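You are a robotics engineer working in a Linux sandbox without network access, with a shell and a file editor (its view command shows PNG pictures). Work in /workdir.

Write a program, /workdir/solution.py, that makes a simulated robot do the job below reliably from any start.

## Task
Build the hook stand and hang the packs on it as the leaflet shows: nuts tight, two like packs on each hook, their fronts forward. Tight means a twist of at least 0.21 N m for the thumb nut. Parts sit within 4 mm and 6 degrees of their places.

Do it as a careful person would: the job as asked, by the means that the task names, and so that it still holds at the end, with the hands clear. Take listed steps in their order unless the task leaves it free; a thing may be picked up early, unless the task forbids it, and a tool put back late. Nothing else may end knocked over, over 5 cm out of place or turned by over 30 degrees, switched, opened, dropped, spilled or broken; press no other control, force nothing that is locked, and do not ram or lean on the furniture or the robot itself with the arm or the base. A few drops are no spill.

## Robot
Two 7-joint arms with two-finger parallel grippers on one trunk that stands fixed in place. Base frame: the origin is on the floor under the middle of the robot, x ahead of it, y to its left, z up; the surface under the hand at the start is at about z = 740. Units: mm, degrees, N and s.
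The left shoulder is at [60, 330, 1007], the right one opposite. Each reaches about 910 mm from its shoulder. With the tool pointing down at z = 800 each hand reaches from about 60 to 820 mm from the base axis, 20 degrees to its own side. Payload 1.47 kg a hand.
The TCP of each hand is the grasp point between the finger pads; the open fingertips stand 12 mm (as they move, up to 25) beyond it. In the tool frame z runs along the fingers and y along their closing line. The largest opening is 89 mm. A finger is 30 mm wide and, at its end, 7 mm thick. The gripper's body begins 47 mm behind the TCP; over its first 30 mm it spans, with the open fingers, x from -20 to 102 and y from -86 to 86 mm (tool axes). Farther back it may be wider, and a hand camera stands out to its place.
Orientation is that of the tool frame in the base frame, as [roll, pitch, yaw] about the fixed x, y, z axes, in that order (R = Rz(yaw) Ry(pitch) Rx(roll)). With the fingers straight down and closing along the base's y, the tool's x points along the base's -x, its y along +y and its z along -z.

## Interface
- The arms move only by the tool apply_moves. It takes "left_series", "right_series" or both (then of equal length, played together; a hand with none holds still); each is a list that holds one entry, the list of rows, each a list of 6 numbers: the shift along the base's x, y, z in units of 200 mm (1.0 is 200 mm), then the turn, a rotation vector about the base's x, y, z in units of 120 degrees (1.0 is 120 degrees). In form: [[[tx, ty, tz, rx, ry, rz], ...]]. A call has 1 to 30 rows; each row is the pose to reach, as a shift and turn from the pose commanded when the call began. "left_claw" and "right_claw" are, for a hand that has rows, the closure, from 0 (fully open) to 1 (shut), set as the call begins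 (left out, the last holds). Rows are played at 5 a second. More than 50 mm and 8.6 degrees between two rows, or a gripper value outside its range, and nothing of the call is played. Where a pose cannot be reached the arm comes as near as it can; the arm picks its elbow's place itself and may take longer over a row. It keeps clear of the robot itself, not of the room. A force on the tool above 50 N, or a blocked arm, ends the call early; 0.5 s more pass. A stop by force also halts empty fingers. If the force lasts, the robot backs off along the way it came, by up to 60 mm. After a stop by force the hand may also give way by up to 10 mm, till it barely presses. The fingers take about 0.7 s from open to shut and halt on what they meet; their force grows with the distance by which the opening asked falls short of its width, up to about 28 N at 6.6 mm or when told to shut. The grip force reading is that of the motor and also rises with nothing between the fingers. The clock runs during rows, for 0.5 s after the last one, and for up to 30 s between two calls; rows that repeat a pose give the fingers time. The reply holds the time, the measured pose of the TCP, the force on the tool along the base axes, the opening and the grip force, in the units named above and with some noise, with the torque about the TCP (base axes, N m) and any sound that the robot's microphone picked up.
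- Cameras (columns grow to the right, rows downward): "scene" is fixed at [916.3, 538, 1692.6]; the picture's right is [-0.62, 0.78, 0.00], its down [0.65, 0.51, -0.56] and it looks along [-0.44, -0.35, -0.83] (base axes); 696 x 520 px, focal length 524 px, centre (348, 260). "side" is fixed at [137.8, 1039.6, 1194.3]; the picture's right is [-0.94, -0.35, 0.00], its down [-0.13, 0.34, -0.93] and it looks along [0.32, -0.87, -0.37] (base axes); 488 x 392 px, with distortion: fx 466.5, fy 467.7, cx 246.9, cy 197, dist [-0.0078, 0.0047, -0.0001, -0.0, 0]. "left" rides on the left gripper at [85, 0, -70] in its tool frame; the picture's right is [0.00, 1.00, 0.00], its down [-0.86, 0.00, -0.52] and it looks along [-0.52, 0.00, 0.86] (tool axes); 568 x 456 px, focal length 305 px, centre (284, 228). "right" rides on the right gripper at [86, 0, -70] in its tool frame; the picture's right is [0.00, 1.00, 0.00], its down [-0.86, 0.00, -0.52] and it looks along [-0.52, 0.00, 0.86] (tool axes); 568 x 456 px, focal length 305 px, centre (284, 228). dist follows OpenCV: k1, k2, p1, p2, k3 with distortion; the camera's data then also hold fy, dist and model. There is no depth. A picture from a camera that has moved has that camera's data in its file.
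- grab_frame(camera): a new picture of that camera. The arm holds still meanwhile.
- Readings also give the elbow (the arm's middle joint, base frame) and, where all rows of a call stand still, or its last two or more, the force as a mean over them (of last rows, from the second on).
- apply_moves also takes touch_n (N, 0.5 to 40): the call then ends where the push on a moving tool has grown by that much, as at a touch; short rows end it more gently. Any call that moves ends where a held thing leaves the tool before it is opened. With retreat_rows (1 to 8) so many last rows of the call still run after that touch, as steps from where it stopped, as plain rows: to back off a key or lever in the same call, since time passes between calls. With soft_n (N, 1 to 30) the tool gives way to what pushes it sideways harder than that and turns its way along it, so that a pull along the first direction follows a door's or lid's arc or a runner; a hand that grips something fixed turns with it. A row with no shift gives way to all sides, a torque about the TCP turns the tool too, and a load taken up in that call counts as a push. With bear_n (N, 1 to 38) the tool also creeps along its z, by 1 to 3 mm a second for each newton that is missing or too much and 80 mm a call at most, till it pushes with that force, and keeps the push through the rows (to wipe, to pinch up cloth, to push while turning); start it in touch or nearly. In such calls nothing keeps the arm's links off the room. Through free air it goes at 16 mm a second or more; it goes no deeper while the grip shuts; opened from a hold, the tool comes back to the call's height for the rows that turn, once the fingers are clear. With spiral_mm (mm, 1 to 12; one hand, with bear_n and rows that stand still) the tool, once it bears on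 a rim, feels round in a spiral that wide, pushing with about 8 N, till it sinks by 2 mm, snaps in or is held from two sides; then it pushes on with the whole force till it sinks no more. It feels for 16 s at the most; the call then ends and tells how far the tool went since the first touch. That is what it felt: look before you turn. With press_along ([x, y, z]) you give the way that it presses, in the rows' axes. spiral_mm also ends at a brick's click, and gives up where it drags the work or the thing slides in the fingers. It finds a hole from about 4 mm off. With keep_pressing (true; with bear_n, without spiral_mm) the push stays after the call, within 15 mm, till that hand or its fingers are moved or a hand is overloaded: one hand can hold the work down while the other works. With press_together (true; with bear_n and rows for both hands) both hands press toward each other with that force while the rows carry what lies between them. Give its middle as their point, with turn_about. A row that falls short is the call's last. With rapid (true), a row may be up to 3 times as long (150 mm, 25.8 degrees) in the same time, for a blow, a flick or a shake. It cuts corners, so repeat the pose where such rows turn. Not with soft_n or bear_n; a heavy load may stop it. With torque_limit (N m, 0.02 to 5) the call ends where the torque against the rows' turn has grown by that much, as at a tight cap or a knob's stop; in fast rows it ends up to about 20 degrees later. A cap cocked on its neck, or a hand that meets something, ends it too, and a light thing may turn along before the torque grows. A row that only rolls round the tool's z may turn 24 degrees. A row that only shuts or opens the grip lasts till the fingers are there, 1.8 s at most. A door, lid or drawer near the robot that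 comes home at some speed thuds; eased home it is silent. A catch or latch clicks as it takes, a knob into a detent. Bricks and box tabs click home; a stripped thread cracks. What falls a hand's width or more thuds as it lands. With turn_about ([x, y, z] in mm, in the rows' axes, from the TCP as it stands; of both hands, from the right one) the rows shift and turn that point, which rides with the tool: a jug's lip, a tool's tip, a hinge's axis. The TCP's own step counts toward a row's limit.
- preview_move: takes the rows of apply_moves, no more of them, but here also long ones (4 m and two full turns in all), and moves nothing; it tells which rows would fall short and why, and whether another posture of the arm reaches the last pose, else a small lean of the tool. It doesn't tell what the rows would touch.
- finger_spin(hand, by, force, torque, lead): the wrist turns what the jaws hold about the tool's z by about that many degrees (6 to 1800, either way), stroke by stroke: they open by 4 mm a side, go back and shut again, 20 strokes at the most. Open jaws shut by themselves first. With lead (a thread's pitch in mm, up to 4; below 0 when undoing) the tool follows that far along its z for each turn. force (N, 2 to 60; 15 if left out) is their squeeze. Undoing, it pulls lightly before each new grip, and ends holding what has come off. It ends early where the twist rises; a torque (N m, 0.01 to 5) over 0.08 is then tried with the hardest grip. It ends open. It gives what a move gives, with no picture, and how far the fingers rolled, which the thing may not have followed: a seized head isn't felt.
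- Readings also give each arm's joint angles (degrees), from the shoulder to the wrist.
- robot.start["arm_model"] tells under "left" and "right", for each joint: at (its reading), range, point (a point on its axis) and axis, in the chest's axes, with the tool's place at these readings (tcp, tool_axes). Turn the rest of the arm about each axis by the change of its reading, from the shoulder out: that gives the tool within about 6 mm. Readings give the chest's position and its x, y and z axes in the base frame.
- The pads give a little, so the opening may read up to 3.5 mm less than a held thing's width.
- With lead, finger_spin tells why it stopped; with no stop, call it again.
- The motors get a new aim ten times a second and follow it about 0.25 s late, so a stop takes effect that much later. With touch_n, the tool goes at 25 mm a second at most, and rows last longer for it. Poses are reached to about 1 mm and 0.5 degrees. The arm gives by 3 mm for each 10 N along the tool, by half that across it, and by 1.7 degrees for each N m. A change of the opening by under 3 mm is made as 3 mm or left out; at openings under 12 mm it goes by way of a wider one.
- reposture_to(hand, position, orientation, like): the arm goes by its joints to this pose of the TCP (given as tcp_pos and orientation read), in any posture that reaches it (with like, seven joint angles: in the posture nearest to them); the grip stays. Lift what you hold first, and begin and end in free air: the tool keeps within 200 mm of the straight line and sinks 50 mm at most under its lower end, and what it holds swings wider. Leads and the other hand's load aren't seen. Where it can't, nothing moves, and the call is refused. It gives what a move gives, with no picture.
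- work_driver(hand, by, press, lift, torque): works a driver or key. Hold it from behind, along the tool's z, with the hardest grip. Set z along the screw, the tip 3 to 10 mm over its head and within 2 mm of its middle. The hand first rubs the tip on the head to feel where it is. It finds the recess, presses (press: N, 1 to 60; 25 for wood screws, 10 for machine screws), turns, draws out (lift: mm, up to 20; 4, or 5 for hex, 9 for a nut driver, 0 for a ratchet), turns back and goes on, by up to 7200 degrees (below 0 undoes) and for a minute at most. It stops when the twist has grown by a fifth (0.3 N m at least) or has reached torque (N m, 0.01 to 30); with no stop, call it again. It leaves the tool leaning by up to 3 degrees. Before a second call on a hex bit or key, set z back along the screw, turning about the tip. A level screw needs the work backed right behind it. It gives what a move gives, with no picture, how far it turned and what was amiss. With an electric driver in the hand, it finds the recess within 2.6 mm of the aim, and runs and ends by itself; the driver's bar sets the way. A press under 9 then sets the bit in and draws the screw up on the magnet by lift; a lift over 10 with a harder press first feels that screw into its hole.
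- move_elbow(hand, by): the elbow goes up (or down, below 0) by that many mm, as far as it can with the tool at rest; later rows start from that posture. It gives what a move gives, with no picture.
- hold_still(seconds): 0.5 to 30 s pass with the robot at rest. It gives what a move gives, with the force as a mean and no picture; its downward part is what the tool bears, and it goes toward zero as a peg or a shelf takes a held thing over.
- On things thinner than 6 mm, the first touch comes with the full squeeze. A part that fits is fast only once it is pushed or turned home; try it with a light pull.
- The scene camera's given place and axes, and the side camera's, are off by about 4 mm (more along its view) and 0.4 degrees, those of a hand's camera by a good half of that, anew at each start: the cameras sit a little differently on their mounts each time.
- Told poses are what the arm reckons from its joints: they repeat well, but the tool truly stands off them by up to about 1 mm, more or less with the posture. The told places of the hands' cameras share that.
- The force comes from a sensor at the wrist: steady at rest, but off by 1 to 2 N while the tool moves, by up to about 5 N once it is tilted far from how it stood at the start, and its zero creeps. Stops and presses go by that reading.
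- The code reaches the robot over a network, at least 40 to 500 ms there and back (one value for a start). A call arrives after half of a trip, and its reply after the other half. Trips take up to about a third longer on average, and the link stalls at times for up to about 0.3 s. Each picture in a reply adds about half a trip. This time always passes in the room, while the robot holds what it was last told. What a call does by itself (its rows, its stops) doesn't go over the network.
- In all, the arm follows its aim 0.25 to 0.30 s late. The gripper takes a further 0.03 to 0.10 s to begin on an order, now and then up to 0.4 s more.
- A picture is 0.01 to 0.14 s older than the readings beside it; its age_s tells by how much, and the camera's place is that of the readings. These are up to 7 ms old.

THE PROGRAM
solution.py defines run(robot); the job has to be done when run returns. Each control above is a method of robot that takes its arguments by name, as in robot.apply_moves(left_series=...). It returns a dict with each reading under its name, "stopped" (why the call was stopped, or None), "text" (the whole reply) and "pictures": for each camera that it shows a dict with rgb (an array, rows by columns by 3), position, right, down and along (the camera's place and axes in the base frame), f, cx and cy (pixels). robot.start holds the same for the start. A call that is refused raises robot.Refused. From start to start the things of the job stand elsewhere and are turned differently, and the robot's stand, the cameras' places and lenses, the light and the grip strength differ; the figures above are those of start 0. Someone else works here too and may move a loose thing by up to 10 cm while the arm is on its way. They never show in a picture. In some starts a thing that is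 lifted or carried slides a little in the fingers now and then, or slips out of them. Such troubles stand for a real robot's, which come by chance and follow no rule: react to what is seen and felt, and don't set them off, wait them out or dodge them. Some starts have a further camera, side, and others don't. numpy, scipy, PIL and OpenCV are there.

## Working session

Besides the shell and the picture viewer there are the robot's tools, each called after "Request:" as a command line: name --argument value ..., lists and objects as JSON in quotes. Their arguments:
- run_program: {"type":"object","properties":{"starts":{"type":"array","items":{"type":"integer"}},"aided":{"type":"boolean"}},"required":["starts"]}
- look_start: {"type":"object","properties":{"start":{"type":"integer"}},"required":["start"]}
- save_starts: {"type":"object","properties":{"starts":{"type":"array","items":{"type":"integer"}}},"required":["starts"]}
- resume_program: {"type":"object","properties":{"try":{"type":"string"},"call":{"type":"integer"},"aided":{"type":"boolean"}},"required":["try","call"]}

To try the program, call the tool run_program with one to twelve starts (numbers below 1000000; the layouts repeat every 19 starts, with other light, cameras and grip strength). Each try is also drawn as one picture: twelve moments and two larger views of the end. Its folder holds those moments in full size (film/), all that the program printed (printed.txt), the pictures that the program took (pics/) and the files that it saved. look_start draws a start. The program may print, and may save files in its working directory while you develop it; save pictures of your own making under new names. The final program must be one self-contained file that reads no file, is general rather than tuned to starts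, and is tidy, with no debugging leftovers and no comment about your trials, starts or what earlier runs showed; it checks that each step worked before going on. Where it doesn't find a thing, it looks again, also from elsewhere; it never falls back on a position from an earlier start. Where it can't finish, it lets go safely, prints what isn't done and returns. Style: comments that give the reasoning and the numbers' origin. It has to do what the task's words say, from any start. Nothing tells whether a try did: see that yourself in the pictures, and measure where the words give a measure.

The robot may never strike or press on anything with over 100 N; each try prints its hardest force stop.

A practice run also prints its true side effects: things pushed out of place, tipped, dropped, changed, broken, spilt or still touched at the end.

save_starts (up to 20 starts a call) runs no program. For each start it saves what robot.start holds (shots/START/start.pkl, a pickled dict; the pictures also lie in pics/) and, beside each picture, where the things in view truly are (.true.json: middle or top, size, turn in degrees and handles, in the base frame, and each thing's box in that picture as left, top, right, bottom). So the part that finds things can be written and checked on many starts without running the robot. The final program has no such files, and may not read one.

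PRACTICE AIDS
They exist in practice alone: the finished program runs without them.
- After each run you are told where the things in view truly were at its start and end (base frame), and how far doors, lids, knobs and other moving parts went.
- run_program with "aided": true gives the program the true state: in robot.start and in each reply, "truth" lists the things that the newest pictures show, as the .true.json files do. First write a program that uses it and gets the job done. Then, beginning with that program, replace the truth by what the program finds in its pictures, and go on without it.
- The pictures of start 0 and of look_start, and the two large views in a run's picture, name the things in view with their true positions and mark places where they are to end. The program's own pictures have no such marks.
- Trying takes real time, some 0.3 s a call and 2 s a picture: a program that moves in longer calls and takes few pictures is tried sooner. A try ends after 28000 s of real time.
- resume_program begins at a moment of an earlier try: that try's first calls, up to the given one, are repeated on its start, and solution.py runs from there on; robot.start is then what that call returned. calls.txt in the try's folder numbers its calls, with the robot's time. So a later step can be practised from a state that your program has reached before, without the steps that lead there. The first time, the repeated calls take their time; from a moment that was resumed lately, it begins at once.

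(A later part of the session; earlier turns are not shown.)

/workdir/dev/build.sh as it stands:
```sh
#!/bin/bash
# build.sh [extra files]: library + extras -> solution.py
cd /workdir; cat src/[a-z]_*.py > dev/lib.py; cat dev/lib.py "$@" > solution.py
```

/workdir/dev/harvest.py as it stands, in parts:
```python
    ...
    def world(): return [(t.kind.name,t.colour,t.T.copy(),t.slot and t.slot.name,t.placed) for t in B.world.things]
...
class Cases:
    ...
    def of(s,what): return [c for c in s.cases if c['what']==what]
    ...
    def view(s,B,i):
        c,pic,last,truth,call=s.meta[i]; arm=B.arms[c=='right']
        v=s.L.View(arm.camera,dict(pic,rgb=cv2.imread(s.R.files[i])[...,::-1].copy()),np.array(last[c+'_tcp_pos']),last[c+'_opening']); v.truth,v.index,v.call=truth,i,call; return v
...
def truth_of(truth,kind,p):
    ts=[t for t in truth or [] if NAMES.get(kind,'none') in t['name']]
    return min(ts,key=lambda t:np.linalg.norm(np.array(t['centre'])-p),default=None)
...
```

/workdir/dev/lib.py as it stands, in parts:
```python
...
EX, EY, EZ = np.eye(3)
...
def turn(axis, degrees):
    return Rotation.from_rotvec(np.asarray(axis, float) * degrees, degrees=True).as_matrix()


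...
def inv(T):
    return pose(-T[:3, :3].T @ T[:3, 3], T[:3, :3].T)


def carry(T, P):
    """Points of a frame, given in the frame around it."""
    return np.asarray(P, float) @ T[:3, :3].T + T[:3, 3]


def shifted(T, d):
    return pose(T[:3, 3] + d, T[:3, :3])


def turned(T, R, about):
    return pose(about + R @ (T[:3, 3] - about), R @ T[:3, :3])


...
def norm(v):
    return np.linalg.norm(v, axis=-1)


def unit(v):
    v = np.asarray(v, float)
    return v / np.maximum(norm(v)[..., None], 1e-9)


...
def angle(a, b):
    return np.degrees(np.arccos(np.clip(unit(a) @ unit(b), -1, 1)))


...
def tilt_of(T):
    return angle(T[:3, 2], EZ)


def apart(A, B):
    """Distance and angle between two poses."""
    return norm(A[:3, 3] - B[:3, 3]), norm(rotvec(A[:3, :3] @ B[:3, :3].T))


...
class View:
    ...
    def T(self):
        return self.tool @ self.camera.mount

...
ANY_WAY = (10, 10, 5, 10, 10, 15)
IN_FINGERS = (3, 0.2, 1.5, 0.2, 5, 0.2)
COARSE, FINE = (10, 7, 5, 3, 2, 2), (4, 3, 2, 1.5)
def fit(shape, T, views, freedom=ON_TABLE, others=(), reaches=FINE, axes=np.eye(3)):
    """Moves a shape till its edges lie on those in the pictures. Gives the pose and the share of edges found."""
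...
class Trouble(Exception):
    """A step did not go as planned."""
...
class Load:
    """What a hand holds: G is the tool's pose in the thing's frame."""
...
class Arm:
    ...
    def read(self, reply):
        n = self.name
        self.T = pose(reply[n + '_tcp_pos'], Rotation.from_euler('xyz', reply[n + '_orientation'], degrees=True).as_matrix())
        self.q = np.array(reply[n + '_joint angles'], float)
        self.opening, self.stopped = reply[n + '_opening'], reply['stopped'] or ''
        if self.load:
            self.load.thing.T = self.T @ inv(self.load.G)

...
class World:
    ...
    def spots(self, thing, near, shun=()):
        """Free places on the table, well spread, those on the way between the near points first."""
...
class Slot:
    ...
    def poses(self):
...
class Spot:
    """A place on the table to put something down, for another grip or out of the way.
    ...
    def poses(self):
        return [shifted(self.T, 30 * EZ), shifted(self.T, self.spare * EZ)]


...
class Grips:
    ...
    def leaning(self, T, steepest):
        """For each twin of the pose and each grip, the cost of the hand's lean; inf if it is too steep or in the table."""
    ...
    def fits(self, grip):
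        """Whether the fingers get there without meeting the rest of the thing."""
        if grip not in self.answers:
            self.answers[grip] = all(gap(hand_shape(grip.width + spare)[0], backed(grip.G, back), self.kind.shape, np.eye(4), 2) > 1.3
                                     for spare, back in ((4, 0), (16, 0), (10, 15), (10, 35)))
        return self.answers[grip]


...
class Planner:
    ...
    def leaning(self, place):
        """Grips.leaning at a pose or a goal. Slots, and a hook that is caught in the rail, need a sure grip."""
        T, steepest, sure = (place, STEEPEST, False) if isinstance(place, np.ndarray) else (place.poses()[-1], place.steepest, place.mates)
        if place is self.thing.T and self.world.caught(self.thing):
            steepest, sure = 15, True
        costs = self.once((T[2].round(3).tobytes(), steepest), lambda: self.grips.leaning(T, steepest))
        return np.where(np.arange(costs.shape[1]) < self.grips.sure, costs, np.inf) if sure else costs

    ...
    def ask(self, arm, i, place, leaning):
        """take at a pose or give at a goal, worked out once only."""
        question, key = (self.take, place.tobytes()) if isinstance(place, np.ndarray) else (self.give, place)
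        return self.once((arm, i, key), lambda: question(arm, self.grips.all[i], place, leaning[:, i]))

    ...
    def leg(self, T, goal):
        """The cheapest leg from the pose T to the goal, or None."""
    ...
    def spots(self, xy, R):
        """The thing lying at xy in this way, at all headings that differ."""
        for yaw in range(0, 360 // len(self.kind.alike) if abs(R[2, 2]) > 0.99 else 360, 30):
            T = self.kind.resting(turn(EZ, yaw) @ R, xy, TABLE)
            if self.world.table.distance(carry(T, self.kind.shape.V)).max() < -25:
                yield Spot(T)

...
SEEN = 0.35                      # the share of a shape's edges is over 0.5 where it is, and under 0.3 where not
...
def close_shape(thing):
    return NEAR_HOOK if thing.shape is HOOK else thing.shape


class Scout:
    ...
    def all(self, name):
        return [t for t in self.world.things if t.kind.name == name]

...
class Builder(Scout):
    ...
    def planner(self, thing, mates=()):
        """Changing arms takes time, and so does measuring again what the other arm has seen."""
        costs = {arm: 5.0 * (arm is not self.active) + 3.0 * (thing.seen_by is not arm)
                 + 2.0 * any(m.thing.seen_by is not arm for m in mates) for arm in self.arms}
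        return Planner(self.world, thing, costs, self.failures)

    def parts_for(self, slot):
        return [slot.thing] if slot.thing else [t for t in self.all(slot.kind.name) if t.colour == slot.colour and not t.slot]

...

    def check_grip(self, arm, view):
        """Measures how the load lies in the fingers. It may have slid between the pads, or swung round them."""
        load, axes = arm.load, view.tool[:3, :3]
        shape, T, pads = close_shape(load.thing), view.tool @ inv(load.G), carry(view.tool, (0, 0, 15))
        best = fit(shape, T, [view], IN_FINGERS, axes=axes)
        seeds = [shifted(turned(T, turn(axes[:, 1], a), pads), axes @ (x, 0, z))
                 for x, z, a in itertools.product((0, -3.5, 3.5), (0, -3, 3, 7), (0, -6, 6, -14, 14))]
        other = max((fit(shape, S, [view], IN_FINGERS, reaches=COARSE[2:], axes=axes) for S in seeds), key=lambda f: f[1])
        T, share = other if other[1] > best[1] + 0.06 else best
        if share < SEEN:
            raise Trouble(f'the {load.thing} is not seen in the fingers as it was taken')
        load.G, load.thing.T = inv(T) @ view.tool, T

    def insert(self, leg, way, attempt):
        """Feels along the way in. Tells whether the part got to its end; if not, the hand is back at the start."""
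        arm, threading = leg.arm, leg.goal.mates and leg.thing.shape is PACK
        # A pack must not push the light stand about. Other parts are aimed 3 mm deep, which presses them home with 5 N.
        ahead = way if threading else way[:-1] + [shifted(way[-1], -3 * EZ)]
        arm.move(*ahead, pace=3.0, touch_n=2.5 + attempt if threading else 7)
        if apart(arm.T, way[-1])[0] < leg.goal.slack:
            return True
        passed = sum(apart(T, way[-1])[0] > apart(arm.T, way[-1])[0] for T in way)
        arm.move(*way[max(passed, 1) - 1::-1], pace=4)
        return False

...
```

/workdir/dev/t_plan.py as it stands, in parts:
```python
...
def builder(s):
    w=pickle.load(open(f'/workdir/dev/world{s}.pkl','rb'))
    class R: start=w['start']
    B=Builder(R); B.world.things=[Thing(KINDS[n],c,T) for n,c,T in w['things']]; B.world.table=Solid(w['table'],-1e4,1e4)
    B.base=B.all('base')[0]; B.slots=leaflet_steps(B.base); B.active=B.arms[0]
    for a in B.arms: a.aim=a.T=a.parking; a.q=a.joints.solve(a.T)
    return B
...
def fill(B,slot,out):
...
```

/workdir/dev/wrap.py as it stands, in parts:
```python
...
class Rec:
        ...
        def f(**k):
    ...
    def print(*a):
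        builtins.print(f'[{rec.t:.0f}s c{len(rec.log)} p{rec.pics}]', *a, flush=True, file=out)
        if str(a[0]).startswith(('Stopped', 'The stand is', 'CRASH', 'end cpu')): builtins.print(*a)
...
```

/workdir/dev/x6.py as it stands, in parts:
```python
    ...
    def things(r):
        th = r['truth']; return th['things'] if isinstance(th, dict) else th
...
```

```bash
cd /workdir && grep -h "spot" runs/013_start*/log.txt; cat > /tmp/d1.py <<'E'
import sys; sys.path.insert(0,'/workdir/dev')
from t_plan import *
B=builder(0); out=[]
for slot in B.slots[:8]: fill(B,slot,out)
print(out)
slot=B.slots[8]; t=B.parts_for(slot)[0]; print(t.T.round(2))
p=B.planner(t,slot.mates)
L=p.leaning(t.T); print(np.isfinite(L).sum(), np.isfinite(L.min(0)).sum())
xy=next(B.world.spots(t,[t.middle,slot.poses()[0][:3,3]]))
sp=Spot(next(p.spots(xy,p.grips.stations[0])).T,6)
M=p.leaning(sp); c=L.min(0)+M.min(0)+p.grips.costs; ok=np.isfinite(c); print(xy,ok.sum(), p.leg(t.T,sp))
for i in np.argsort(c)[:ok.sum()][::3]:
    g=p.grips.all[i]; print(i,g.G[:3,3].round(1),g.G[:3,2].round(2),L[:,i].min().round(1),M[:,i].min().round(1),p.grips.fits(g),[bool(p.ask(a,i,t.T,L)) for a in B.arms],[bool(p.ask(a,i,sp,M)) for a in B.arms])
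E
python /tmp/d1.py | head -70
```

```text
[805s c251 p86] left hook [288. 383. 751.] -> spot cost 30.2 tilts 52 38 G [ 22. -53.   7.] cpu 95
[840s c266 p90] left hook [336. 592. 750.] -> spot cost 22.8 tilts 30 60 G [25.  0. 35.] cpu 97
[866s c240 p80] left hook [666. 122. 740.] -> spot cost 10.4 tilts 0 0 G [  0. -56.  36.] cpu 124
[900s c251 p83] left hook [666. 122. 739.] -> spot cost 10.8 tilts 1 0 G [  0. -56.  36.] cpu 132
[924s c261 p86] left hook [665. 121. 740.] -> spot cost 11.4 tilts 22 22 G [ 0. -9. 39.] cpu 139
[312s c134 p48] left nut [565. 405. 740.] -> spot cost 1.4 tilts 0 0 G [ 0.  0. 29.] cpu 85
[966s c298 p103] left hook [770. 300. 739.] -> spot cost 2.2 tilts 2 0 G [ 0.  0. 37.] cpu 137
[734s c209 p72] left hook [343. 303. 748.] -> spot cost 12.1 tilts 8 8 G [  0. -32.  35.] cpu 101
[758s c223 p77] left hook [343. 303. 748.] -> spot cost 13.6 tilts 8 8 G [  0. -52.  35.] cpu 109
[782s c233 p80] left hook [344. 303. 748.] -> spot cost 17.4 tilts 8 8 G [  0. -32.  35.] cpu 114
[805s c243 p83] left hook [344. 303. 748.] -> spot cost 18.5 tilts 6 8 G [  0. -52.  35.] cpu 121
[829s c253 p86] left hook [343. 304. 748.] -> spot cost 22.6 tilts 7 8 G [  0. -32.  35.] cpu 127
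[853s c263 p89] left hook [343. 303. 748.] -> spot cost 23.7 tilts 7 8 G [  0. -52.  35.] cpu 135
[293s c134 p50] left nut [492. 209. 748.] -> spot cost 16.9 tilts 27 30 G [13.  0. 34.] cpu 89
[565s c182 p64] left nut [621. 341. 755.] -> spot cost 25.1 tilts 53 38 G [16.  0. 32.] cpu 100
['Lo5', 'Lo3', 'Lb5', 'Ln4', 'Ln6', 'Lh5', 'Lh5', 'Lh8[8/8]']
[[-6.0000e-01 -0.0000e+00 -8.0000e-01  2.8804e+02]
 [ 8.0000e-01  0.0000e+00 -6.0000e-01  3.8271e+02]
 [ 0.0000e+00 -1.0000e+00  0.0000e+00  7.5140e+02]
 [ 0.0000e+00  0.0000e+00  0.0000e+00  1.0000e+00]]
674 674
[300. 160.] 39 None
2688 [  0.  -20.9  35. ] [ 0.    0.87 -0.5 ] 4.5 10.8 True [False, False] [False, True]
374 [  0.  -19.8  40.2] [ 0.    0.79 -0.61] 5.9 9.1 True [False, False] [True, True]
2691 [  0.  -25.9  26.3] [ 0.    0.87 -0.5 ] 4.5 10.8 True [False, False] [False, True]
2689 [  0.  -25.2  37.5] [ 0.    0.87 -0.5 ] 4.5 10.8 True [False, False] [False, True]
2669 [  0.  -28.9  34.8] [ 0.    0.71 -0.71] 7.4 7.4 True [False, False] [True, True]
2693 [  0.  -30.2  28.8] [ 0.    0.87 -0.5 ] 4.5 10.8 True [False, False] [False, True]
3295 [  0.  -20.5  33.2] [ 0.    0.5  -0.87] 10.8 4.5 True [False, False] [True, True]
3370 [  0.  -23.2  34.2] [ 0.    0.87 -0.5 ] 4.5 10.8 True [False, False] [False, True]
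4400 [  0.  -60.   25.9] [ 0.    0.71 -0.71] 7.4 7.4 True [False, False] [True, True]
4389 [  0.  -55.1  26.3] [ 0.    0.5  -0.87] 10.8 4.5 True [False, False] [True, True]
4375 [  0.  -66.3  25.7] [ 0.    0.5  -0.87] 10.8 4.5 True [False, False] [True, True]
4402 [  0.  -63.5  29.4] [ 0.    0.71 -0.71] 7.4 7.4 True [False, False] [True, True]
4391 [  0.  -57.6  30.7] [ 0.    0.5  -0.87] 10.8 4.5 True [False, False] [True, True]
```

```bash
cd /workdir && (timeout 560 python dev/t_rest.py 0 1 > /tmp/r0.txt & timeout 560 python dev/t_rest.py 9 2 > /tmp/r9.txt; wait); cat /tmp/r0.txt /tmp/r9.txt | cut -c1-170
```

```text
0 left post up [0 0 1] [515. 479.] Lo5
0 left post up [0 0 1] [480. 175.] Lo0
0 left post up [1 0 0] [531. 443.] Lo20[38/53]
0 left post up [1 0 0] [495. 219.] Lo24[45/45]
0 crossbar up [0 0 1] [301.  12.] Lb5
0 crossbar up [0 0 1] [477.  53.] Lb2
0 crossbar up [ 0  0 -1] [314. -16.] Lb>spot17[0/45] Lb>spot29[45/45] Lb>spot29[45/45] Lb>spot29[45/45] Lb>spot29[45/45] LOOP:crossbar
0 crossbar up [ 0  0 -1] [477.  61.] Lp>spot3(2s) Lp>spot0 Lp>spot0 Lp>spot0 Lp>spot0 LOOP:crossbar
0 crossbar up [0 1 0] [273. -27.] Lb27[15/90]
0 crossbar up [0 1 0] [478.  42.] Lb27[15/90]
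0 left nut up [0 0 1] [420. 533.] Ln5
0 left nut up [0 0 1] [456. 177.] Ln>spot9[15/15] Ln1
0 left nut up [ 0  0 -1] [493. 531.] Ln>spot^30[60/30] Ln>spot^26[38/53] Ln1
0 left nut up [ 0  0 -1] [518. 208.] Ln>spot^31[60/30] Rn>spot^35[23/68] Rn4
0 left nut up [1 0 0] [467. 517.] Ln>spot^41[23/68] Ln3
0 left nut up [1 0 0] [436. 176.] Ln>spot7[8/8](3s) Rn>spot^36[38/53] Rn4
0 right nut up [0 0 1] [427. 535.] Ln6
0 right nut up [0 0 1] [433. -55.] Ln>spot9[15/15] Ln3
0 right nut up [ 0  0 -1] [449. 529.] Ln>spot^30[60/30] Ln>spot^26[38/53] Ln3
0 right nut up [ 0  0 -1] [503. -62.] FAIL:right nut(2s)
0 right nut up [1 0 0] [396. 544.] Ln>spot13(5s) Ln>spot^26[38/53] Ln3
0 right nut up [1 0 0] [ 452. -148.] Rp>spot9 Rn>spot^33[38/53] Rn3
0 hook 1 up [0 0 1] [305. 370.] Lh9[15/15]
0 hook 1 up [0 0 1] [494. 108.] Rh>spot33[45/45](2s) Rh4
0 hook 1 up [ 0  0 -1] [347. 340.] Lh>spot39[45/45](4s) Lh>spot28[45/45](3s) Lh4
0 hook 1 up [ 0  0 -1] [436. 133.] Lh>spot19[30/30](20s) Lh>spot^34[45/45](3s) Rh>spot33[30/60](5s) Rh5
0 hook 1 up [1 0 0] [310. 403.] Lh>spot21[15/15](2s) Lh24[30/60]
0 hook 1 up [1 0 0] [506. 116.] Lh>spot27[30/30] Lh22[30/60]
0 hook 1 up [ 0 -1  0] [270. 345.] Lh>spot14[15/15](4s) Rh>spot33[45/45](3s) Rh5
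0 hook 1 up [ 0 -1  0] [539. 148.] Lh>spot^48[30/60] Lh24[30/60]
0 hook 4 up [0 0 1] [329. 414.] Lh3
0 hook 4 up [0 0 1] [490. -47.] FAIL:hook 4(2s)
0 hook 4 up [ 0  0 -1] [343. 443.] Lh>spot31[45/45](5s) Lh>spot25[45/45](3s) Lh2
0 hook 4 up [ 0  0 -1] [496. -84.] Lh>spot28[30/60](5s) Rh>spot33[30/60](5s) Rh4
0 hook 4 up [1 0 0] [314. 371.] Lh>spot23(3s) Rh>spot30[23/68] Rh3
0 hook 4 up [1 0 0] [497. -51.] FAIL:hook 4(0s)
0 hook 4 up [ 0 -1  0] [268. 330.] Lh>spot35[45/45](2s) Lh5
0 hook 4 up [ 0 -1  0] [475. -54.] FAIL:hook 4(1s)
0 back pink pack up [0 0 1] [ 523. -302.] Rp9
0 back pink pack up [0 0 1] [497. 121.] Rp>spot33[60/60](2s) Rp4
0 back pink pack up [0 1 0] [ 528. -296.] Rp>spot21[37/52](4s) Rp4
0 back pink pack up [0 1 0] [451. 154.] Lp>spot28[30/30](4s) Lp>spot29[30/60](5s) Lp6
0 back pink pack up [ 0 -1  0] [ 494. -308.] Rp>spot10(2s) Rp>spot20[30/60](3s) Rp5
0 back pink pack up [ 0 -1  0] [448. 116.] FAIL:back pink pack(1s)
0 back pink pack up [1 0 0] [ 503. -283.] Rp>spot29[30/60] Rp3
0 back pink pack up [1 0 0] [423. 154.] Lp>spot32[38/52](10s) Lp7
0 back pink pack up [-1  0  0] [ 512. -318.] Rp>spot35[45/45](4s) Rp6
0 back pink pack up [-1  0  0] [450. 148.] FAIL:back pink pack(10s)
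0 front yellow pack up [0 0 1] [ 285. -277.] Rp12[8/8]
0 front yellow pack up [0 0 1] [406. 102.] Rp13[23/23]
0 front yellow pack up [0 1 0] [ 329. -231.] Rp>spot23[37/52](4s) Rp4
0 front yellow pack up [0 1 0] [409.  92.] FAIL:front yellow pack(0s)
0 front yellow pack up [ 0 -1  0] [ 296. -253.] Lp31[52/38]
0 front yellow pack up [ 0 -1  0] [458.  58.] FAIL:front yellow pack(0s)
0 front yellow pack up [1 0 0] [ 309. -244.] Lp>spot22[38/52](3s) Lp4
0 front yellow pack up [1 0 0] [406.  61.] Lp>spot21[45/45](9s) Lp5
0 front yellow pack up [-1  0  0] [ 348. -238.] Lp>spot18[38/52](5s) Lp4
0 front yellow pack up [-1  0  0] [405.  61.] FAIL:front yellow pack(0s)
9 left post up [0 0 1] [579. 355.] Lo7
9 left post up [0 0 1] [ 472. -245.] Lo2[8/8]
9 left post up [1 0 0] [595. 305.] Lo22[30/60]
9 left post up [1 0 0] [ 447. -272.] Ro32[38/52]
9 crossbar up [0 0 1] [ 409. -105.] Lb5
9 crossbar up [0 0 1] [ 541. -124.] Lb2
9 crossbar up [ 0  0 -1] [ 401. -104.] FAIL:crossbar(1s)
9 crossbar up [ 0  0 -1] [ 541. -110.] FAIL:crossbar(1s)
9 crossbar up [0 1 0] [383. -38.] Lb27[0/90]
9 crossbar up [0 1 0] [ 548. -112.] Lb24[0/90]
9 left nut up [0 0 1] [623. 328.] Ln>spot5 Rn11
9 left nut up [0 0 1] [ 462. -244.] FAIL:left nut(1s)
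9 left nut up [ 0  0 -1] [614. 353.] Ln>spot^39[60/30] Ln>spot^27[30/60] Rn9
9 left nut up [ 0  0 -1] [ 502. -146.] Rn>spot^32[60/30] Rn>spot^25[30/60] Rn1
9 left nut up [1 0 0] [608. 397.] Ln>spot^36[38/53] Rn9
9 left nut up [1 0 0] [ 512. -248.] Rn>spot10[23/23](2s) Rn>spot^25[30/60] Rn1
9 right nut up [0 0 1] [563. 368.] Ln10
9 right nut up [0 0 1] [576.  96.] Ln>spot7 Ln1
9 right nut up [ 0  0 -1] [623. 319.] Ln>spot^30[60/30] Ln>spot^26[38/53] Ln1
9 right nut up [ 0  0 -1] [628.  89.] Ln>spot^29[60/30] Ln>spot^26[38/53] Ln1
9 right nut up [1 0 0] [620. 357.] Ln>spot^25[30/60] Ln1
9 right nut up [1 0 0] [616.  -3.] FAIL:right nut(1s)
9 hook 1 up [0 0 1] [453. 377.] Lh6
9 hook 1 up [0 0 1] [ 535. -219.] Rh22[30/30]
9 hook 1 up [ 0  0 -1] [513. 349.] Lh>spot41[30/60](6s) Lh>spot^33[45/45](3s) Lh24[30/60]
9 hook 1 up [ 0  0 -1] [ 475. -144.] FAIL:hook 1(10s)
9 hook 1 up [1 0 0] [530. 350.] Lh>spot8 Lh22[30/60]
9 hook 1 up [1 0 0] [ 520. -238.] Rp>spot8(5s) Rh>spot32[30/30](2s) Rh26[38/52]
9 hook 1 up [ 0 -1  0] [498. 387.] Lh>spot34[30/60](4s) Lh5
9 hook 1 up [ 0 -1  0] [ 469. -133.] Lh>spot23[60/30](5s) Lh3
9 hook 4 up [0 0 1] [513.  85.] Lh6
9 hook 4 up [0 0 1] [532. -58.] Lh>spot14[30/30](3s) Lh2
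9 hook 4 up [ 0  0 -1] [491. 126.] Lh>spot23[60/30](7s) Lh>spot23[45/45](5s) Lh2
9 hook 4 up [ 0  0 -1] [594. -26.] FAIL:hook 4(1s)
9 hook 4 up [1 0 0] [539.  64.] Lh>spot25[30/60](2s) Lh3
9 hook 4 up [1 0 0] [607. -12.] FAIL:hook 4(1s)
9 hook 4 up [ 0 -1  0] [443. 138.] Lh>spot27[22/68](3s) Lh2
9 hook 4 up [ 0 -1  0] [571.  88.] Lh>spot^31[45/45](4s) Lh>spot22[30/60](2s) Lh3
9 back pink pack up [0 0 1] [ 517. -440.] Rp15[8/8]
9 back pink pack up [0 0 1] [ 526. -181.] FAIL:back pink pack(4s)
9 back pink pack up [0 1 0] [ 463. -464.] Rp>spot11 Rp>spot20[45/45](5s) Rp3
9 back pink pack up [0 1 0] [ 513. -164.] FAIL:back pink pack(0s)
9 back pink pack up [ 0 -1  0] [ 444. -439.] Rp>spot3(3s) Rp16[60/30]
9 back pink pack up [ 0 -1  0] [ 526. -138.] Rp>spot20[37/52](3s) Rp4
9 back pink pack up [1 0 0] [ 480. -405.] Rp>spot8(4s) Rp>spot18[45/45](5s) Rp3
9 back pink pack up [1 0 0] [ 567. -170.] Rp>spot26[45/45](8s) Rp>spot18[38/52](6s) Rp4
9 back pink pack up [-1  0  0] [ 511. -402.] Rp>spot11[23/22](2s) Rp>spot18[45/45](4s) Rp3
9 back pink pack up [-1  0  0] [ 533. -102.] Rp>spot19[30/30](4s) Rp>spot18[38/53](6s) Rp4
9 front yellow pack up [0 0 1] [ 556. -591.] Rp7
9 front yellow pack up [0 0 1] [611. -94.] FAIL:front yellow pack(2s)
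9 front yellow pack up [0 1 0] [ 537. -619.] Rp>spot24[37/52](4s) Rp4
9 front yellow pack up [0 1 0] [ 628. -159.] Rp>spot13[23/22](3s) Rp>spot20[45/45](5s) Rp4
9 front yellow pack up [ 0 -1  0] [ 492. -549.] Rp>spot16[37/53](7s) Rp4
9 front yellow pack up [ 0 -1  0] [ 584. -131.] FAIL:front yellow pack(0s)
9 front yellow pack up [1 0 0] [ 509. -631.] Rp>spot21[30/60](3s) Rp4
9 front yellow pack up [1 0 0] [ 627. -163.] Rp>spot6(4s) Rp>spot18[45/45](5s) Rp4
9 front yellow pack up [-1  0  0] [ 542. -606.] Rp>spot18[38/52](6s) Rp4
9 front yellow pack up [-1  0  0] [ 611. -142.] FAIL:front yellow pack(1s)
```

```bash
cd /workdir && ls runs; for r in runs/013_*; do echo "== $r"; grep -h "Setback\|Stopped\|in hand\|not where\|stand is" $r/log.txt | cut -c1-110; done; cat dev/t_grip.py; cat dev/harvest.py | head -70
```

```text
002_start1
003_start0
004_start0
005_start0
006_start0
007_start0
008_start13
008_start8
008_start9
009_start0
009_start1
009_start12
009_start14
009_start16
009_start17
009_start18
009_start2
009_start3
009_start4
009_start6
010_start0
011_start0
012_start14
012_start16
012_start3
012_start8
013_start0
013_start1
013_start12
013_start14
013_start5
013_start6
013_start8
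013_start9
014_start16
014_start2
014_start5
015_start15
015_start16
015_start18
015_start2
015_start21
015_start24
015_start34
015_start35
015_start43
015_start5
015_start53
015_start62
== runs/013_start0
[205s c94 p38]    in hand [ 4.   0.2 -3. ] [ 0.  -1.3  0. ]
[466s c154 p55] Setback: the fingers did not get hold of the nut.
[470s c158 p57] The nut is not where it was.
[470s c158 p57] Setback: the nut has to be sought.
[510s c176 p64]    in hand [-0.9  0.   0.1] [0.  1.7 0. ]
[863s c274 p92]    in hand [ 1.1 -0.1 -3.3] [-0.   3.9  0. ]
[940s c310 p102]    in hand [ 2.9 -0.  -7.1] [ 0.  0. -0.]
[993s c331 p108]    in hand [ 1.5 -0.  -1.4] [-0.  -0.4 -0. ]
[1040s c351 p114]    in hand [ 1.6 -0.  -0.9] [ 0.  -0.2 -0. ]
[1087s c371 p120]    in hand [ 2.8 -0.1 -1.6] [ 0.  -1.5 -0. ]
[1268s c458 p147]    in hand [ 2.2  0.1 -2.2] [-0.  -0.7  0. ]
[1341s c493 p158]    in hand [ 1.5 -0.  -1.8] [-0.  -0.1  0. ]
[1384s c516 p166] The stand is built and all packs hang on it.
== runs/013_start1
[183s c75 p32]    in hand [ 3.8  0.2 -3.2] [ 0.  -1.1  0. ]
[306s c134 p50]    in hand [-0.5  0.   0.1] [0.  1.6 0. ]
[528s c164 p58]    in hand [ 0.5 -0.   0.5] [-0.   1.8 -0. ]
[789s c208 p70]    in hand [ 0.7  0.  -3.4] [-0.   5.5  0. ]
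[891s c247 p81] Setback: the fingers did not get hold of the hook.
[918s c257 p84] Setback: the fingers did not get hold of the hook.
[953s c269 p88] Setback: the hook is not seen in the fingers as it was taken.
[991s c284 p92]    in hand [ 3.5  0.  -3.2] [ 0.  -1.6 -0. ]
[1057s c309 p100]    in hand [ 3.1 -0.2 -3. ] [-0. -1. -0.]
[1112s c332 p105] Setback: no grip brings a part to the place of the back yellow pack.
[1160s c340 p109] Setback: no grip brings a part to the place of the back yellow pack.
[1206s c348 p113] Setback: no grip brings a part to the place of the back yellow pack.
[1252s c356 p117] Setback: no grip brings a part to the place of the back yellow pack.
[1298s c364 p121] Setback: no grip brings a part to the place of the back yellow pack.
[1344s c372 p125] Setback: no grip brings a part to the place of the back yellow pack.
[1344s c372 p125] Stopped: the back yellow pack cannot be put in place.
== runs/013_start12
[250s c101 p38]    in hand [ 4.  -0.1 -2.8] [-0.  -1.5 -0. ]
[382s c166 p58]    in hand [-0.8  0.  -0.1] [ 0.   3.5 -0. ]
[569s c183 p63] Setback: the nut or a neighbour has moved.
[589s c194 p67]    in hand [-0.3 -0.   0.1] [0.  2.2 0. ]
[804s c220 p75]    in hand [ 1.1 -0.  -3.2] [ 0. -1. -0.]
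[844s c239 p80] Setback: the fingers did not get hold of the hook.
[858s c245 p82] The hook is not where it was.
[858s c245 p82] Setback: the hook has to be sought.
[918s c274 p95]    in hand [ 2.5 -0.  -3.9] [-0.  -1.6  0. ]
[949s c288 p98] Setback: the hook slipped out of the fingers.
[949s c288 p98] The hook is not where it was.
[990s c305 p105] Setback: the hook is not seen in the fingers as it was taken.
[1036s c330 p111] Setback: no grip brings a part to the place of the hook 4.
[1043s c334 p113] Setback: no grip brings a part to the place of the hook 4.
[1049s c338 p115] Setback: no grip brings a part to the place of the hook 4.
[1054s c342 p117] Setback: no grip brings a part to the place of the hook 4.
[1060s c346 p119] Setback: no grip brings a part to the place of the hook 4.
[1067s c350 p121] Setback: no grip brings a part to the place of the hook 4.
[1067s c350 p121] Stopped: the hook 4 cannot be put in place.
== runs/013_start14
[178s c75 p32]    in hand [ 2.  -0.   0.1] [-0.  -1.4 -0. ]
[214s c93 p37] Setback: the post slipped out of the fingers.
[214s c93 p37] The post is not where it was.
[422s c185 p81] Setback: there was no part for the right post.
[520s c226 p99] Setback: there was no part for the right post.
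[602s c260 p115] Setback: there was no part for the right post.
[694s c297 p131] Setback: there was no part for the right post.
[793s c340 p151] Setback: there was no part for the right post.
[793s c340 p151] Stopped: the right post cannot be put in place.
== runs/013_start5
[205s c95 p38]    in hand [ 4.7 -0.  -3. ] [-0.  -1.7  0. ]
[278s c135 p50]    in hand [ 1.5 -0.  -0.6] [-0.  -0.3 -0. ]
[734s c217 p73] Setback: the left arm met something on its way.
[736s c218 p73] Setback: the hook slipped out of the fingers.
[736s c218 p73] The hook is not where it was.
[794s c248 p84] Setback: no grip brings a part to the place of the hook 4.
[802s c252 p86] Setback: no grip brings a part to the place of the hook 4.
[808s c256 p88] Setback: no grip brings a part to the place of the hook 4.
[815s c260 p90] Setback: no grip brings a part to the place of the hook 4.
[822s c264 p92] Setback: no grip brings a part to the place of the hook 4.
[828s c268 p94] Setback: no grip brings a part to the place of the hook 4.
[828s c268 p94] Stopped: the hook 4 cannot be put in place.
== runs/013_start6
[191s c75 p32]    in hand [ 2.6  0.2 -2.7] [ 0. -1.  0.]
[270s c112 p43] Setback: the bar slipped out of the fingers.
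[270s c112 p43] The bar is not where it was.
[581s c180 p64]    in hand [-2.1 -0.   0.9] [-0.   5.1  0. ]
[610s c193 p68] Setback: the nut slipped out of the fingers.
[610s c193 p68] The nut is not where it was.
[803s c288 p112] Setback: there was no part for the right nut.
[905s c329 p130] Setback: there was no part for the right nut.
[979s c363 p146] Setback: there was no part for the right nut.
[1064s c400 p162] Setback: there was no part for the right nut.
[1155s c443 p182] Setback: there was no part for the right nut.
[1155s c443 p182] Stopped: the right nut cannot be put in place.
== runs/013_start8
[206s c94 p38]    in hand [ 4.  -0.1 -3. ] [-0.1 -1.4  0. ]
[469s c155 p56]    in hand [ 0.4 -0.   0.6] [-0.   1.8 -0. ]
[664s c176 p62]    in hand [ 0.7 -0.   0.2] [ 0.  -1.6 -0. ]
[748s c215 p73] Setback: the fingers did not get hold of the hook.
[777s c229 p78] Setback: the fingers did not get hold of the hook.
[800s c239 p81] Setback: the fingers did not get hold of the hook.
[825s c249 p84] Setback: the fingers did not get hold of the hook.
[849s c259 p87] Setback: the fingers did not get hold of the hook.
[874s c269 p90] Setback: the fingers did not get hold of the hook.
[874s c269 p90] Stopped: the hook 3 cannot be put in place.
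== runs/013_start9
[320s c142 p52]    in hand [-0.9 -0.  -0.2] [-0.   4.1  0. ]
[552s c177 p62] Setback: no grip brings a part to the place of the right nut.
[584s c189 p66]    in hand [ 1.7 -0.  -3. ] [-0.   1.8  0. ]
[863s c250 p82]    in hand [ 0.1  0.  -3.6] [-0.   0.1  0. ]
[906s c270 p88]    in hand [ 0.8 -0.   0. ] [-0.  -1.7  0. ]
[945s c289 p93] Setback: the hook slipped out of the fingers.
[945s c289 p93] The hook is not where it was.
[1056s c343 p119] Setback: no grip brings a part to the place of the hook 4.
[1062s c347 p121] Setback: no grip brings a part to the place of the hook 4.
[1067s c351 p123] Setback: no grip brings a part to the place of the hook 4.
[1072s c355 p125] Setback: no grip brings a part to the place of the hook 4.
[1078s c359 p127] Setback: no grip brings a part to the place of the hook 4.
[1078s c359 p127] Stopped: the hook 4 cannot be put in place.
import sys; sys.path.insert(0,'/workdir/dev')
from harvest import *
import lib as L
from lib import *
np.set_printoptions(suppress=True,linewidth=200)
for name in sys.argv[1:]:
    C=Cases(name,L)
    for c in C.of('grip'):
        B=C.builder(c); t=B.world.things[c['thing']]; v=C.view(B,c['view'])
        if t.shape is NUT: continue
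        T0=v.tool@inv(c['G']); tr=truth_of(v.truth,t.kind.name,carry(T0,t.shape.middle))
        if tr is None or norm(tr['centre']-carry(T0,t.shape.middle))>25: print(name[4:],c['view'],t,'no truth'); continue
        def e(G): return ((carry(v.tool@inv(G),t.shape.middle)-tr['centre'])@v.tool[:3,:3]).round(1)
        print(name[4:],c['view'],t.kind.name,'prior',e(c['G']),'fit',e(c['G1']) if 'G1' in c else None,'tilt',tr['tilt'],round(tilt_of(v.tool@inv(c.get('G1',c['G']))),1))
"""replays tries with their own code and keeps the cases of each perception step, for offline tests -> dev/cases/NAME.pkl"""
import sys; sys.path.insert(0,'/workdir/dev')
from replay import *
os.makedirs('/workdir/dev/cases',exist_ok=True)
def harvest(name):
    m=module(name); m.print=lambda *a:None; m.PATIENCE=5; R=Replay(name); B=m.Builder(R); cases=[]
    look=m.Arm.look
    def keep(self): v=look(self); v.index=R.p-1; return v
    m.Arm.look=keep
    def world(): return [(t.kind.name,t.colour,t.T.copy(),t.slot and t.slot.name,t.placed) for t in B.world.things]
    def note(what,**k): cases.append(dict(what=what,call=R.i,world=world(),mounts={a.name:a.camera.mount.copy() for a in B.arms},**k)); return cases[-1]
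    def idx(t): return B.world.things.index(t) if t in B.world.things else None
    cg,ju,lo,ch,re,ts,tr=B.check_grip,B.judge,B.locate,B.choose,B.remeasure,B.take_stock,B.transfer
    def check_grip(arm,view):
        c=note('grip',view=view.index,G=arm.load.G.copy(),thing=idx(arm.load.thing),arm=arm.name); cg(arm,view); c['G1']=arm.load.G.copy()
    def judge(slot,views,**k):
        t=slot.thing; c=note('judge',views=[v.index for v in views],thing=idx(t),slot=slot.name); ju(slot,views,**k); c['T']=t.T.copy(); c['want']=slot.poses()[-1]
    def locate(t,views): c=note('locate',views=[v.index for v in views],thing=idx(t)); lo(t,views); c['T']=t.T.copy()
    def remeasure(t,views): c=note('remeasure',views=[v.index for v in views],thing=idx(t)); c['ok']=re(t,views); c['T']=t.T.copy(); return c['ok']
    def take_stock(views,*a): note('stock',views=[v.index for v in views]); ts(views,*a)
    fails=[]
    def choose(slot):
        c=note('choose',slot=slot.name)
        if fails.count(slot.name)>=2: raise Halt
        try: return ch(slot)
        except m.Trouble: c['failed']=True; fails.append(slot.name); raise
    def transfer(leg): note('leg',thing=idx(leg.thing),G=leg.grip.G,width=leg.grip.width,before=leg.before,after=leg.after,goal=leg.goal.poses(),arm=leg.arm.name); tr(leg)
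    B.check_grip,B.judge,B.locate,B.choose,B.remeasure,B.take_stock,B.transfer=check_grip,judge,locate,choose,remeasure,take_stock,transfer
    try: B.prepare(); B.build()
    except (Halt,m.Trouble): pass
    pickle.dump(dict(cases=cases,tables={a.name:a.camera.table for a in B.arms},table=B.world.table.V[:4,:2]),open(f'/workdir/dev/cases/{name}.pkl','wb')); print(name,len(cases),R.i,len(R.log),flush=True)
class Cases:
    def __init__(s,name,L):
        s.name,s.L=name,L; d=pickle.load(open(f'/workdir/dev/cases/{name}.pkl','rb')); s.cases,s.tables,s.table=d['cases'],d['tables'],d['table']
        s.R=R=Replay(name); s.meta=[]; last=R.start
        for i,(n,a,r) in enumerate(R.log):
            if isinstance(r,str): continue
            if 'left_tcp_pos' in r: last=r
            for c,pic in r['pictures'].items(): s.meta.append((c,pic,last,r.get('truth'),i+1))
    def of(s,what): return [c for c in s.cases if c['what']==what]
    def builder(s,c):
        L=s.L
        class S: start=s.R.start
        B=L.Builder(S); B.world.table=L.Solid(s.table,-1e4,1e4)
        for a in B.arms: a.camera.mount,a.camera.table=c['mounts'][a.name],s.tables[a.name]; a.aim=a.T=a.parking; a.q=a.joints.solve(a.T)
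        B.world.things=[L.Thing(L.KINDS[n],col,T) for n,col,T,*_ in c['world']]; B.active=B.arms[0]
        if B.all('base'):
            B.base=B.all('base')[0]; B.slots=L.leaflet_steps(B.base)
            for t,(*_,sl,pl) in zip(B.world.things,c['world']):
                for x in B.slots:
                    if x.name==sl: x.thing,t.slot,t.placed=t,x,pl
        return B
    def view(s,B,i):
        c,pic,last,truth,call=s.meta[i]; arm=B.arms[c=='right']
        v=s.L.View(arm.camera,dict(pic,rgb=cv2.imread(s.R.files[i])[...,::-1].copy()),np.array(last[c+'_tcp_pos']),last[c+'_opening']); v.truth,v.index,v.call=truth,i,call; return v
NAMES={'base':'base','post':'post','bar':'crossbar','hook':'saddle','pack':'pack'}
def truth_of(truth,kind,p):
    ts=[t for t in truth or [] if NAMES.get(kind,'none') in t['name']]
    return min(ts,key=lambda t:np.linalg.norm(np.array(t['centre'])-p),default=None)
if __name__=='__main__':
    for n in sys.argv[1:]: harvest(n)
```

```bash
cd /workdir && cat > dev/t_grip.py <<'E'
import sys; sys.path.insert(0,'/workdir/dev')
from harvest import *
import lib as L
from lib import *
np.set_printoptions(suppress=True,linewidth=200)
for name in sys.argv[1:]:
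    C=Cases(name,L)
    for c in C.of('grip'):
        B=C.builder(c); t=B.world.things[c['thing']]; v=C.view(B,c['view']); arm=B.arms[c['arm']=='right']
        T0=v.tool@inv(c['G']); tr=truth_of(v.truth,t.kind.name,carry(T0,t.shape.middle))
        arm.load=Load(t,c['G'].copy(),0)
        try: B.check_grip(arm,v); G=arm.load.G
        except Trouble: G=None
        if tr is None or norm(tr['centre']-carry(T0,t.shape.middle))>25:
            D=inv(c['G'])@G if G is not None else np.eye(4)*np.nan
            print(name[4:],c['view'],t,'no truth',D[:3,3].round(1), G is not None and apart(G,c['G'])[1].round(1)); continue
        def e(G): return ((carry(v.tool@inv(G),t.shape.middle)-tr['centre'])@v.tool[:3,:3]).round(1)
        print(name[4:],c['view'],t.kind.name,'prior',e(c['G']),'new',e(G) if G is not None else None,'tilt',tr['tilt'],round(tilt_of(T0),1),G is not None and round(tilt_of(v.tool@inv(G)),1),'hand',round(angle(v.tool[:3,2],-EZ)))
E
python - <<'E'
p='/workdir/src/h_build.py'; s=open(p).read()
a=s.index("    def check_grip("); b=s.index("    def insert(")
s=s[:a]+'''    def check_grip(self, arm, view):
        """Measures how the load lies in the fingers. Its weight may have slid it between the pads, or swung it round them."""
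        load, closing = arm.load, view.tool[:3, 1]
        shape, T, pads = close_shape(load.thing), view.tool @ inv(load.G), carry(view.tool, (0, 0, 15))
        # One picture hardly tells a shift along the line of sight, so the load is only free to go downward.
        across = unit(np.cross(closing, 0.01 * view.tool[:3, 2] - EZ))
        axes = np.c_[across, closing, np.cross(across, closing)]
        best = fit(shape, T, [view], IN_FINGERS, axes=axes)
        seeds = [shifted(turned(T, turn(closing, a), pads), down * axes[:, 2])
                 for down, a in itertools.product((0, 2.5, 5, 8, 11, 14), (0, -5, 5, -10, 10, -16, 16))]
        other = max((fit(shape, S, [view], IN_FINGERS, reaches=COARSE[3:], axes=axes) for S in seeds), key=lambda f: f[1])
        T, share = other if other[1] > best[1] + 0.1 else best
        if share < SEEN:
            raise Trouble(f'the {load.thing} is not seen in the fingers as it was taken')
        load.G, load.thing.T = inv(T) @ view.tool, T

'''+s[b:]
open(p,'w').write(s)
p='/workdir/src/c_fit.py'; s=open(p).read()
s=s.replace("IN_FINGERS = (3, 0.2, 1.5, 0.2, 5, 0.2)","IN_FINGERS = (0.3, 0.2, 2, 0.2, 4, 0.2)")
open(p,'w').write(s)
E
bash dev/build.sh dev/wrap.py; (python dev/t_grip.py 013_start0 013_start1 013_start14 013_start6 > /tmp/g1.txt & python dev/t_grip.py 013_start12 013_start9 013_start5 013_start8 > /tmp/g2.txt; wait); cat /tmp/g1.txt /tmp/g2.txt | sed 's/start//'
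```

```text
0 31 post prior [-0.8 -0.7 -0.6] new [-0.8 -0.7 -0.3] tilt 0 0.3 0.2 hand 0
0 37 post prior [ 0.9 -0.4 -0.4] new [ 0.9 -0.4 -0.8] tilt 0 0.0 0.1 hand 0
0 43 bar prior [-0.8 -0.3  0. ] new [-0.7 -0.3 -0. ] tilt 0 0.4 0.3 hand 0
0 49 nut no truth [0.  0.  0.4] 0.0
0 63 nut no truth [-0.7  0.  -0.1] 1.5
0 71 hook prior [-0.3 -1.   0.3] new [-0.4 -1.  -0.1] tilt 0 0.2 1.3 hand 0
0 77 hook prior [1.  0.7 0.5] new [ 1.   0.8 -0.4] tilt 0 0.2 0.1 hand 0
0 83 hook prior [0.  1.3 0.7] new [-0.   1.3  0.7] tilt 0 0.2 0.8 hand 8
0 87 hook prior [0.7 1.  1.1] new [0.1 1.  1.7] tilt 91 90.0 90.0 hand 37
0 91 hook prior [ 0.8  0.5 -0.7] new [-0.4  0.5 -0. ] tilt 4 0.1 2.2 hand 60
0 95 hook prior [ 0.1 -0.7  0.2] new [ 0.  -0.7  0.1] tilt 0 0.2 1.0 hand 0
0 101 pack prior [ 1.6 -0.7 -4.7] new [-1.5 -0.8  1.2] tilt 0 0.2 1.3 hand 15
0 107 pack prior [-0.1  0.   0.3] new [-0.2  0.   1.4] tilt 0 0.1 1.5 hand 0
0 113 pack prior [ 0.4 -1.1  1.4] new [ 0.4 -1.1  1.5] tilt 0 0.1 1.3 hand 0
0 119 pack prior [-1.4  0.3  0.8] new [-1.5  0.3  0.4] tilt 1 0.2 0.7 hand 7
0 130 pack prior [-0.2 -0.1  0.2] new [-0.2 -0.1  0.5] tilt 0 0.2 0.7 hand 0
0 138 pack prior [ 0.4  0.4 -0.4] new [ 0.3  0.4 -0.7] tilt 0 0.1 0.2 hand 0
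0 146 pack prior [-0.3 -0.3 -0. ] new [-0.4 -0.3 -0. ] tilt 0 0.1 0.3 hand 0
0 157 pack prior [ 0.3 -0.2 -0. ] new [-1.2 -0.2  0.4] tilt 0 0.1 2.3 hand 0
1 31 post prior [-0.3  0.1  1. ] new [-0.3  0.1  1. ] tilt 0 0.0 0.1 hand 0
1 37 post prior [ 0.9 -0.  -2. ] new [ 0.7 -0.  -1.1] tilt 0 0.2 0.2 hand 15
1 43 bar prior [-0.6 -0.2 -0.3] new [-0.5 -0.4  0.1] tilt 0 0.2 0.3 hand 0
1 49 nut no truth [-0.4  0.   0.3] 1.0
1 57 nut no truth [-0.3 -0.   1.5] 1.1
1 63 hook prior [ 0.6 -1.4  0.1] new [ 0.6 -1.4  0.5] tilt 0 0.1 1.3 hand 0
1 69 hook prior [-0.4  1.2 -0.5] new [-0.4  1.2  0.5] tilt 0 0.1 0.8 hand 0
1 75 hook prior [0.6 0.8 0.4] new [0.6 0.8 1.4] tilt 0 0.3 1.4 hand 0
1 87 hook prior [-0.5  0.3  0.3] new None tilt 0 0.0 False hand 22
1 91 hook prior [-0.3 -0.9  0.7] new [-0.5 -0.9  1.4] tilt 0 0.2 0.4 hand 15
1 99 pack prior [-0.6 -1.5  0.6] new [-0.6 -1.6  0.8] tilt 0 0.2 0.6 hand 0
14 31 post prior [-0.8  0.  -1.6] new [-0.8  0.  -1.5] tilt 1 0.3 0.5 hand 0
6 31 post prior [ 0.   0.5 -0.3] new [0.  0.4 0.3] tilt 0 0.3 0.4 hand 0
6 37 post prior [ 0.6 -0.7 -0.5] new [ 0.6 -0.7 -0.7] tilt 0 0.4 0.5 hand 8
6 49 bar prior [-0.6  0.4 -0.5] new [-0.5  0.3 -0. ] tilt 0 0.2 0.2 hand 0
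6 55 nut no truth [-0.2 -0.   0.7] 0.6
6 63 nut no truth [-1.  -0.   0.7] 2.3
6 64 nut no truth [-0.5 -0.   0.2] 1.2
6 65 nut no truth [-0.4 -0.   0.2] 0.9
6 66 nut no truth [-0.2 -0.  -0.1] 0.6
6 67 nut no truth [-0.5 -0.  -0.3] 1.1
12 31 post prior [ 1.7 -1.5 -1.4] new [ 1.7 -1.4 -1.4] tilt 0 0.3 0.4 hand 45
12 37 post prior [-0.3 -1.6  0.5] new [-0.3 -1.5  0.5] tilt 0 0.3 0.2 hand 0
12 43 bar prior [-0.5 -1.3  0.1] new [-0.4 -1.3 -0.1] tilt 0 0.1 0.1 hand 15
12 49 nut no truth [-0.3 -0.   0.6] 1.0
12 57 nut no truth [-0.5  0.  -0. ] 1.5
12 66 nut no truth [-0.6 -0.   0.5] 1.6
12 74 hook prior [ 0.3  0.6 -2. ] new [0.3 0.6 0.6] tilt 0 0.1 0.8 hand 0
12 94 hook prior [ 0.3  0.3 -1.2] new [-1.4  0.3  2.6] tilt 1 0.2 0.3 hand 15
12 104 hook prior [ -0.5  -0.7 -13.8] new None tilt 6 0.2 False hand 0
12 108 hook prior [ 0.7  0.1 -0.1] new [ 0.7  0.1 -0.2] tilt 0 0.3 0.9 hand 8
9 31 post prior [-0.3  0.9 -0.4] new [-0.3  0.9 -1. ] tilt 0 0.2 0.4 hand 0
9 37 post prior [0.2 1.2 0.3] new [ 0.1  1.1 -0.3] tilt 0 0.1 0.2 hand 0
9 43 bar prior [0.4 0.1 0.2] new [0.3 0.  0. ] tilt 0 0.1 0.2 hand 0
9 51 nut no truth [-1.  -0.  -0.1] 4.1
9 59 nut no truth [-0.3  0.   0.6] 0.6
9 65 nut no truth [-0.8 -0.  -0.1] 1.4
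9 69 nut no truth [-0.3 -0.   0.4] 1.0
9 75 hook prior [-2.1 -0.9 -0.5] new [-2.1 -1.  -0.5] tilt 0 0.1 0.4 hand 0
9 81 hook prior [ 0.3  1.3 -3.6] new [ 0.3  1.3 -0.2] tilt 1 0.4 0.3 hand 0
9 87 hook prior [-1.6 -1.2 -0.1] new [-1.6 -1.2 -0.2] tilt 0 0.1 1.4 hand 0
5 31 post prior [-0.2  0.3 -0. ] new [-0.2  0.3 -0.4] tilt 0 0.1 0.5 hand 0
5 37 post prior [ 0.2 -0.3 -0. ] new [ 0.1 -0.3 -0.5] tilt 0 0.1 0.3 hand 0
5 43 bar prior [-0.1 -0.5  0.1] new [-0.  -0.5 -0.1] tilt 0 0.2 0.2 hand 0
5 49 nut no truth [ 0.4 -0.   0.5] 1.1
5 55 nut no truth [0.1 0.  0.4] 0.2
5 61 hook prior [-0.2  1.4  0.5] new [-0.2  1.4  0.6] tilt 0 0.3 1.1 hand 0
5 67 hook prior [-0.9 -0.6  2. ] new [-0.9 -0.5  1.5] tilt 2 0.3 0.5 hand 0
5 81 hook prior [-0.9  0.8 -0.2] new [-0.8  0.8  0.1] tilt 0 0.1 1.3 hand 8
8 31 post prior [-1.1  1.   0.1] new [-1.1  1.   0.4] tilt 0 0.1 0.3 hand 0
8 37 post prior [0.4 0.5 0.2] new [0.4 0.5 0. ] tilt 0 0.1 0.2 hand 0
8 43 bar prior [ 1.2  0.5 -0.5] new [ 1.2  0.5 -0.2] tilt 0 0.2 0.2 hand 0
8 49 nut no truth [ 0. -0. -0.] 0.0
8 55 nut no truth [-0.3 -0.   1.5] 1.0
8 61 hook prior [-0.3 -0.7  1.1] new [-0.3 -0.7  0.8] tilt 1 0.1 1.5 hand 0
8 67 hook prior [-0.6  0.2  0.5] new [-0.6  0.2  0.4] tilt 0 0.3 0.2 hand 0
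```

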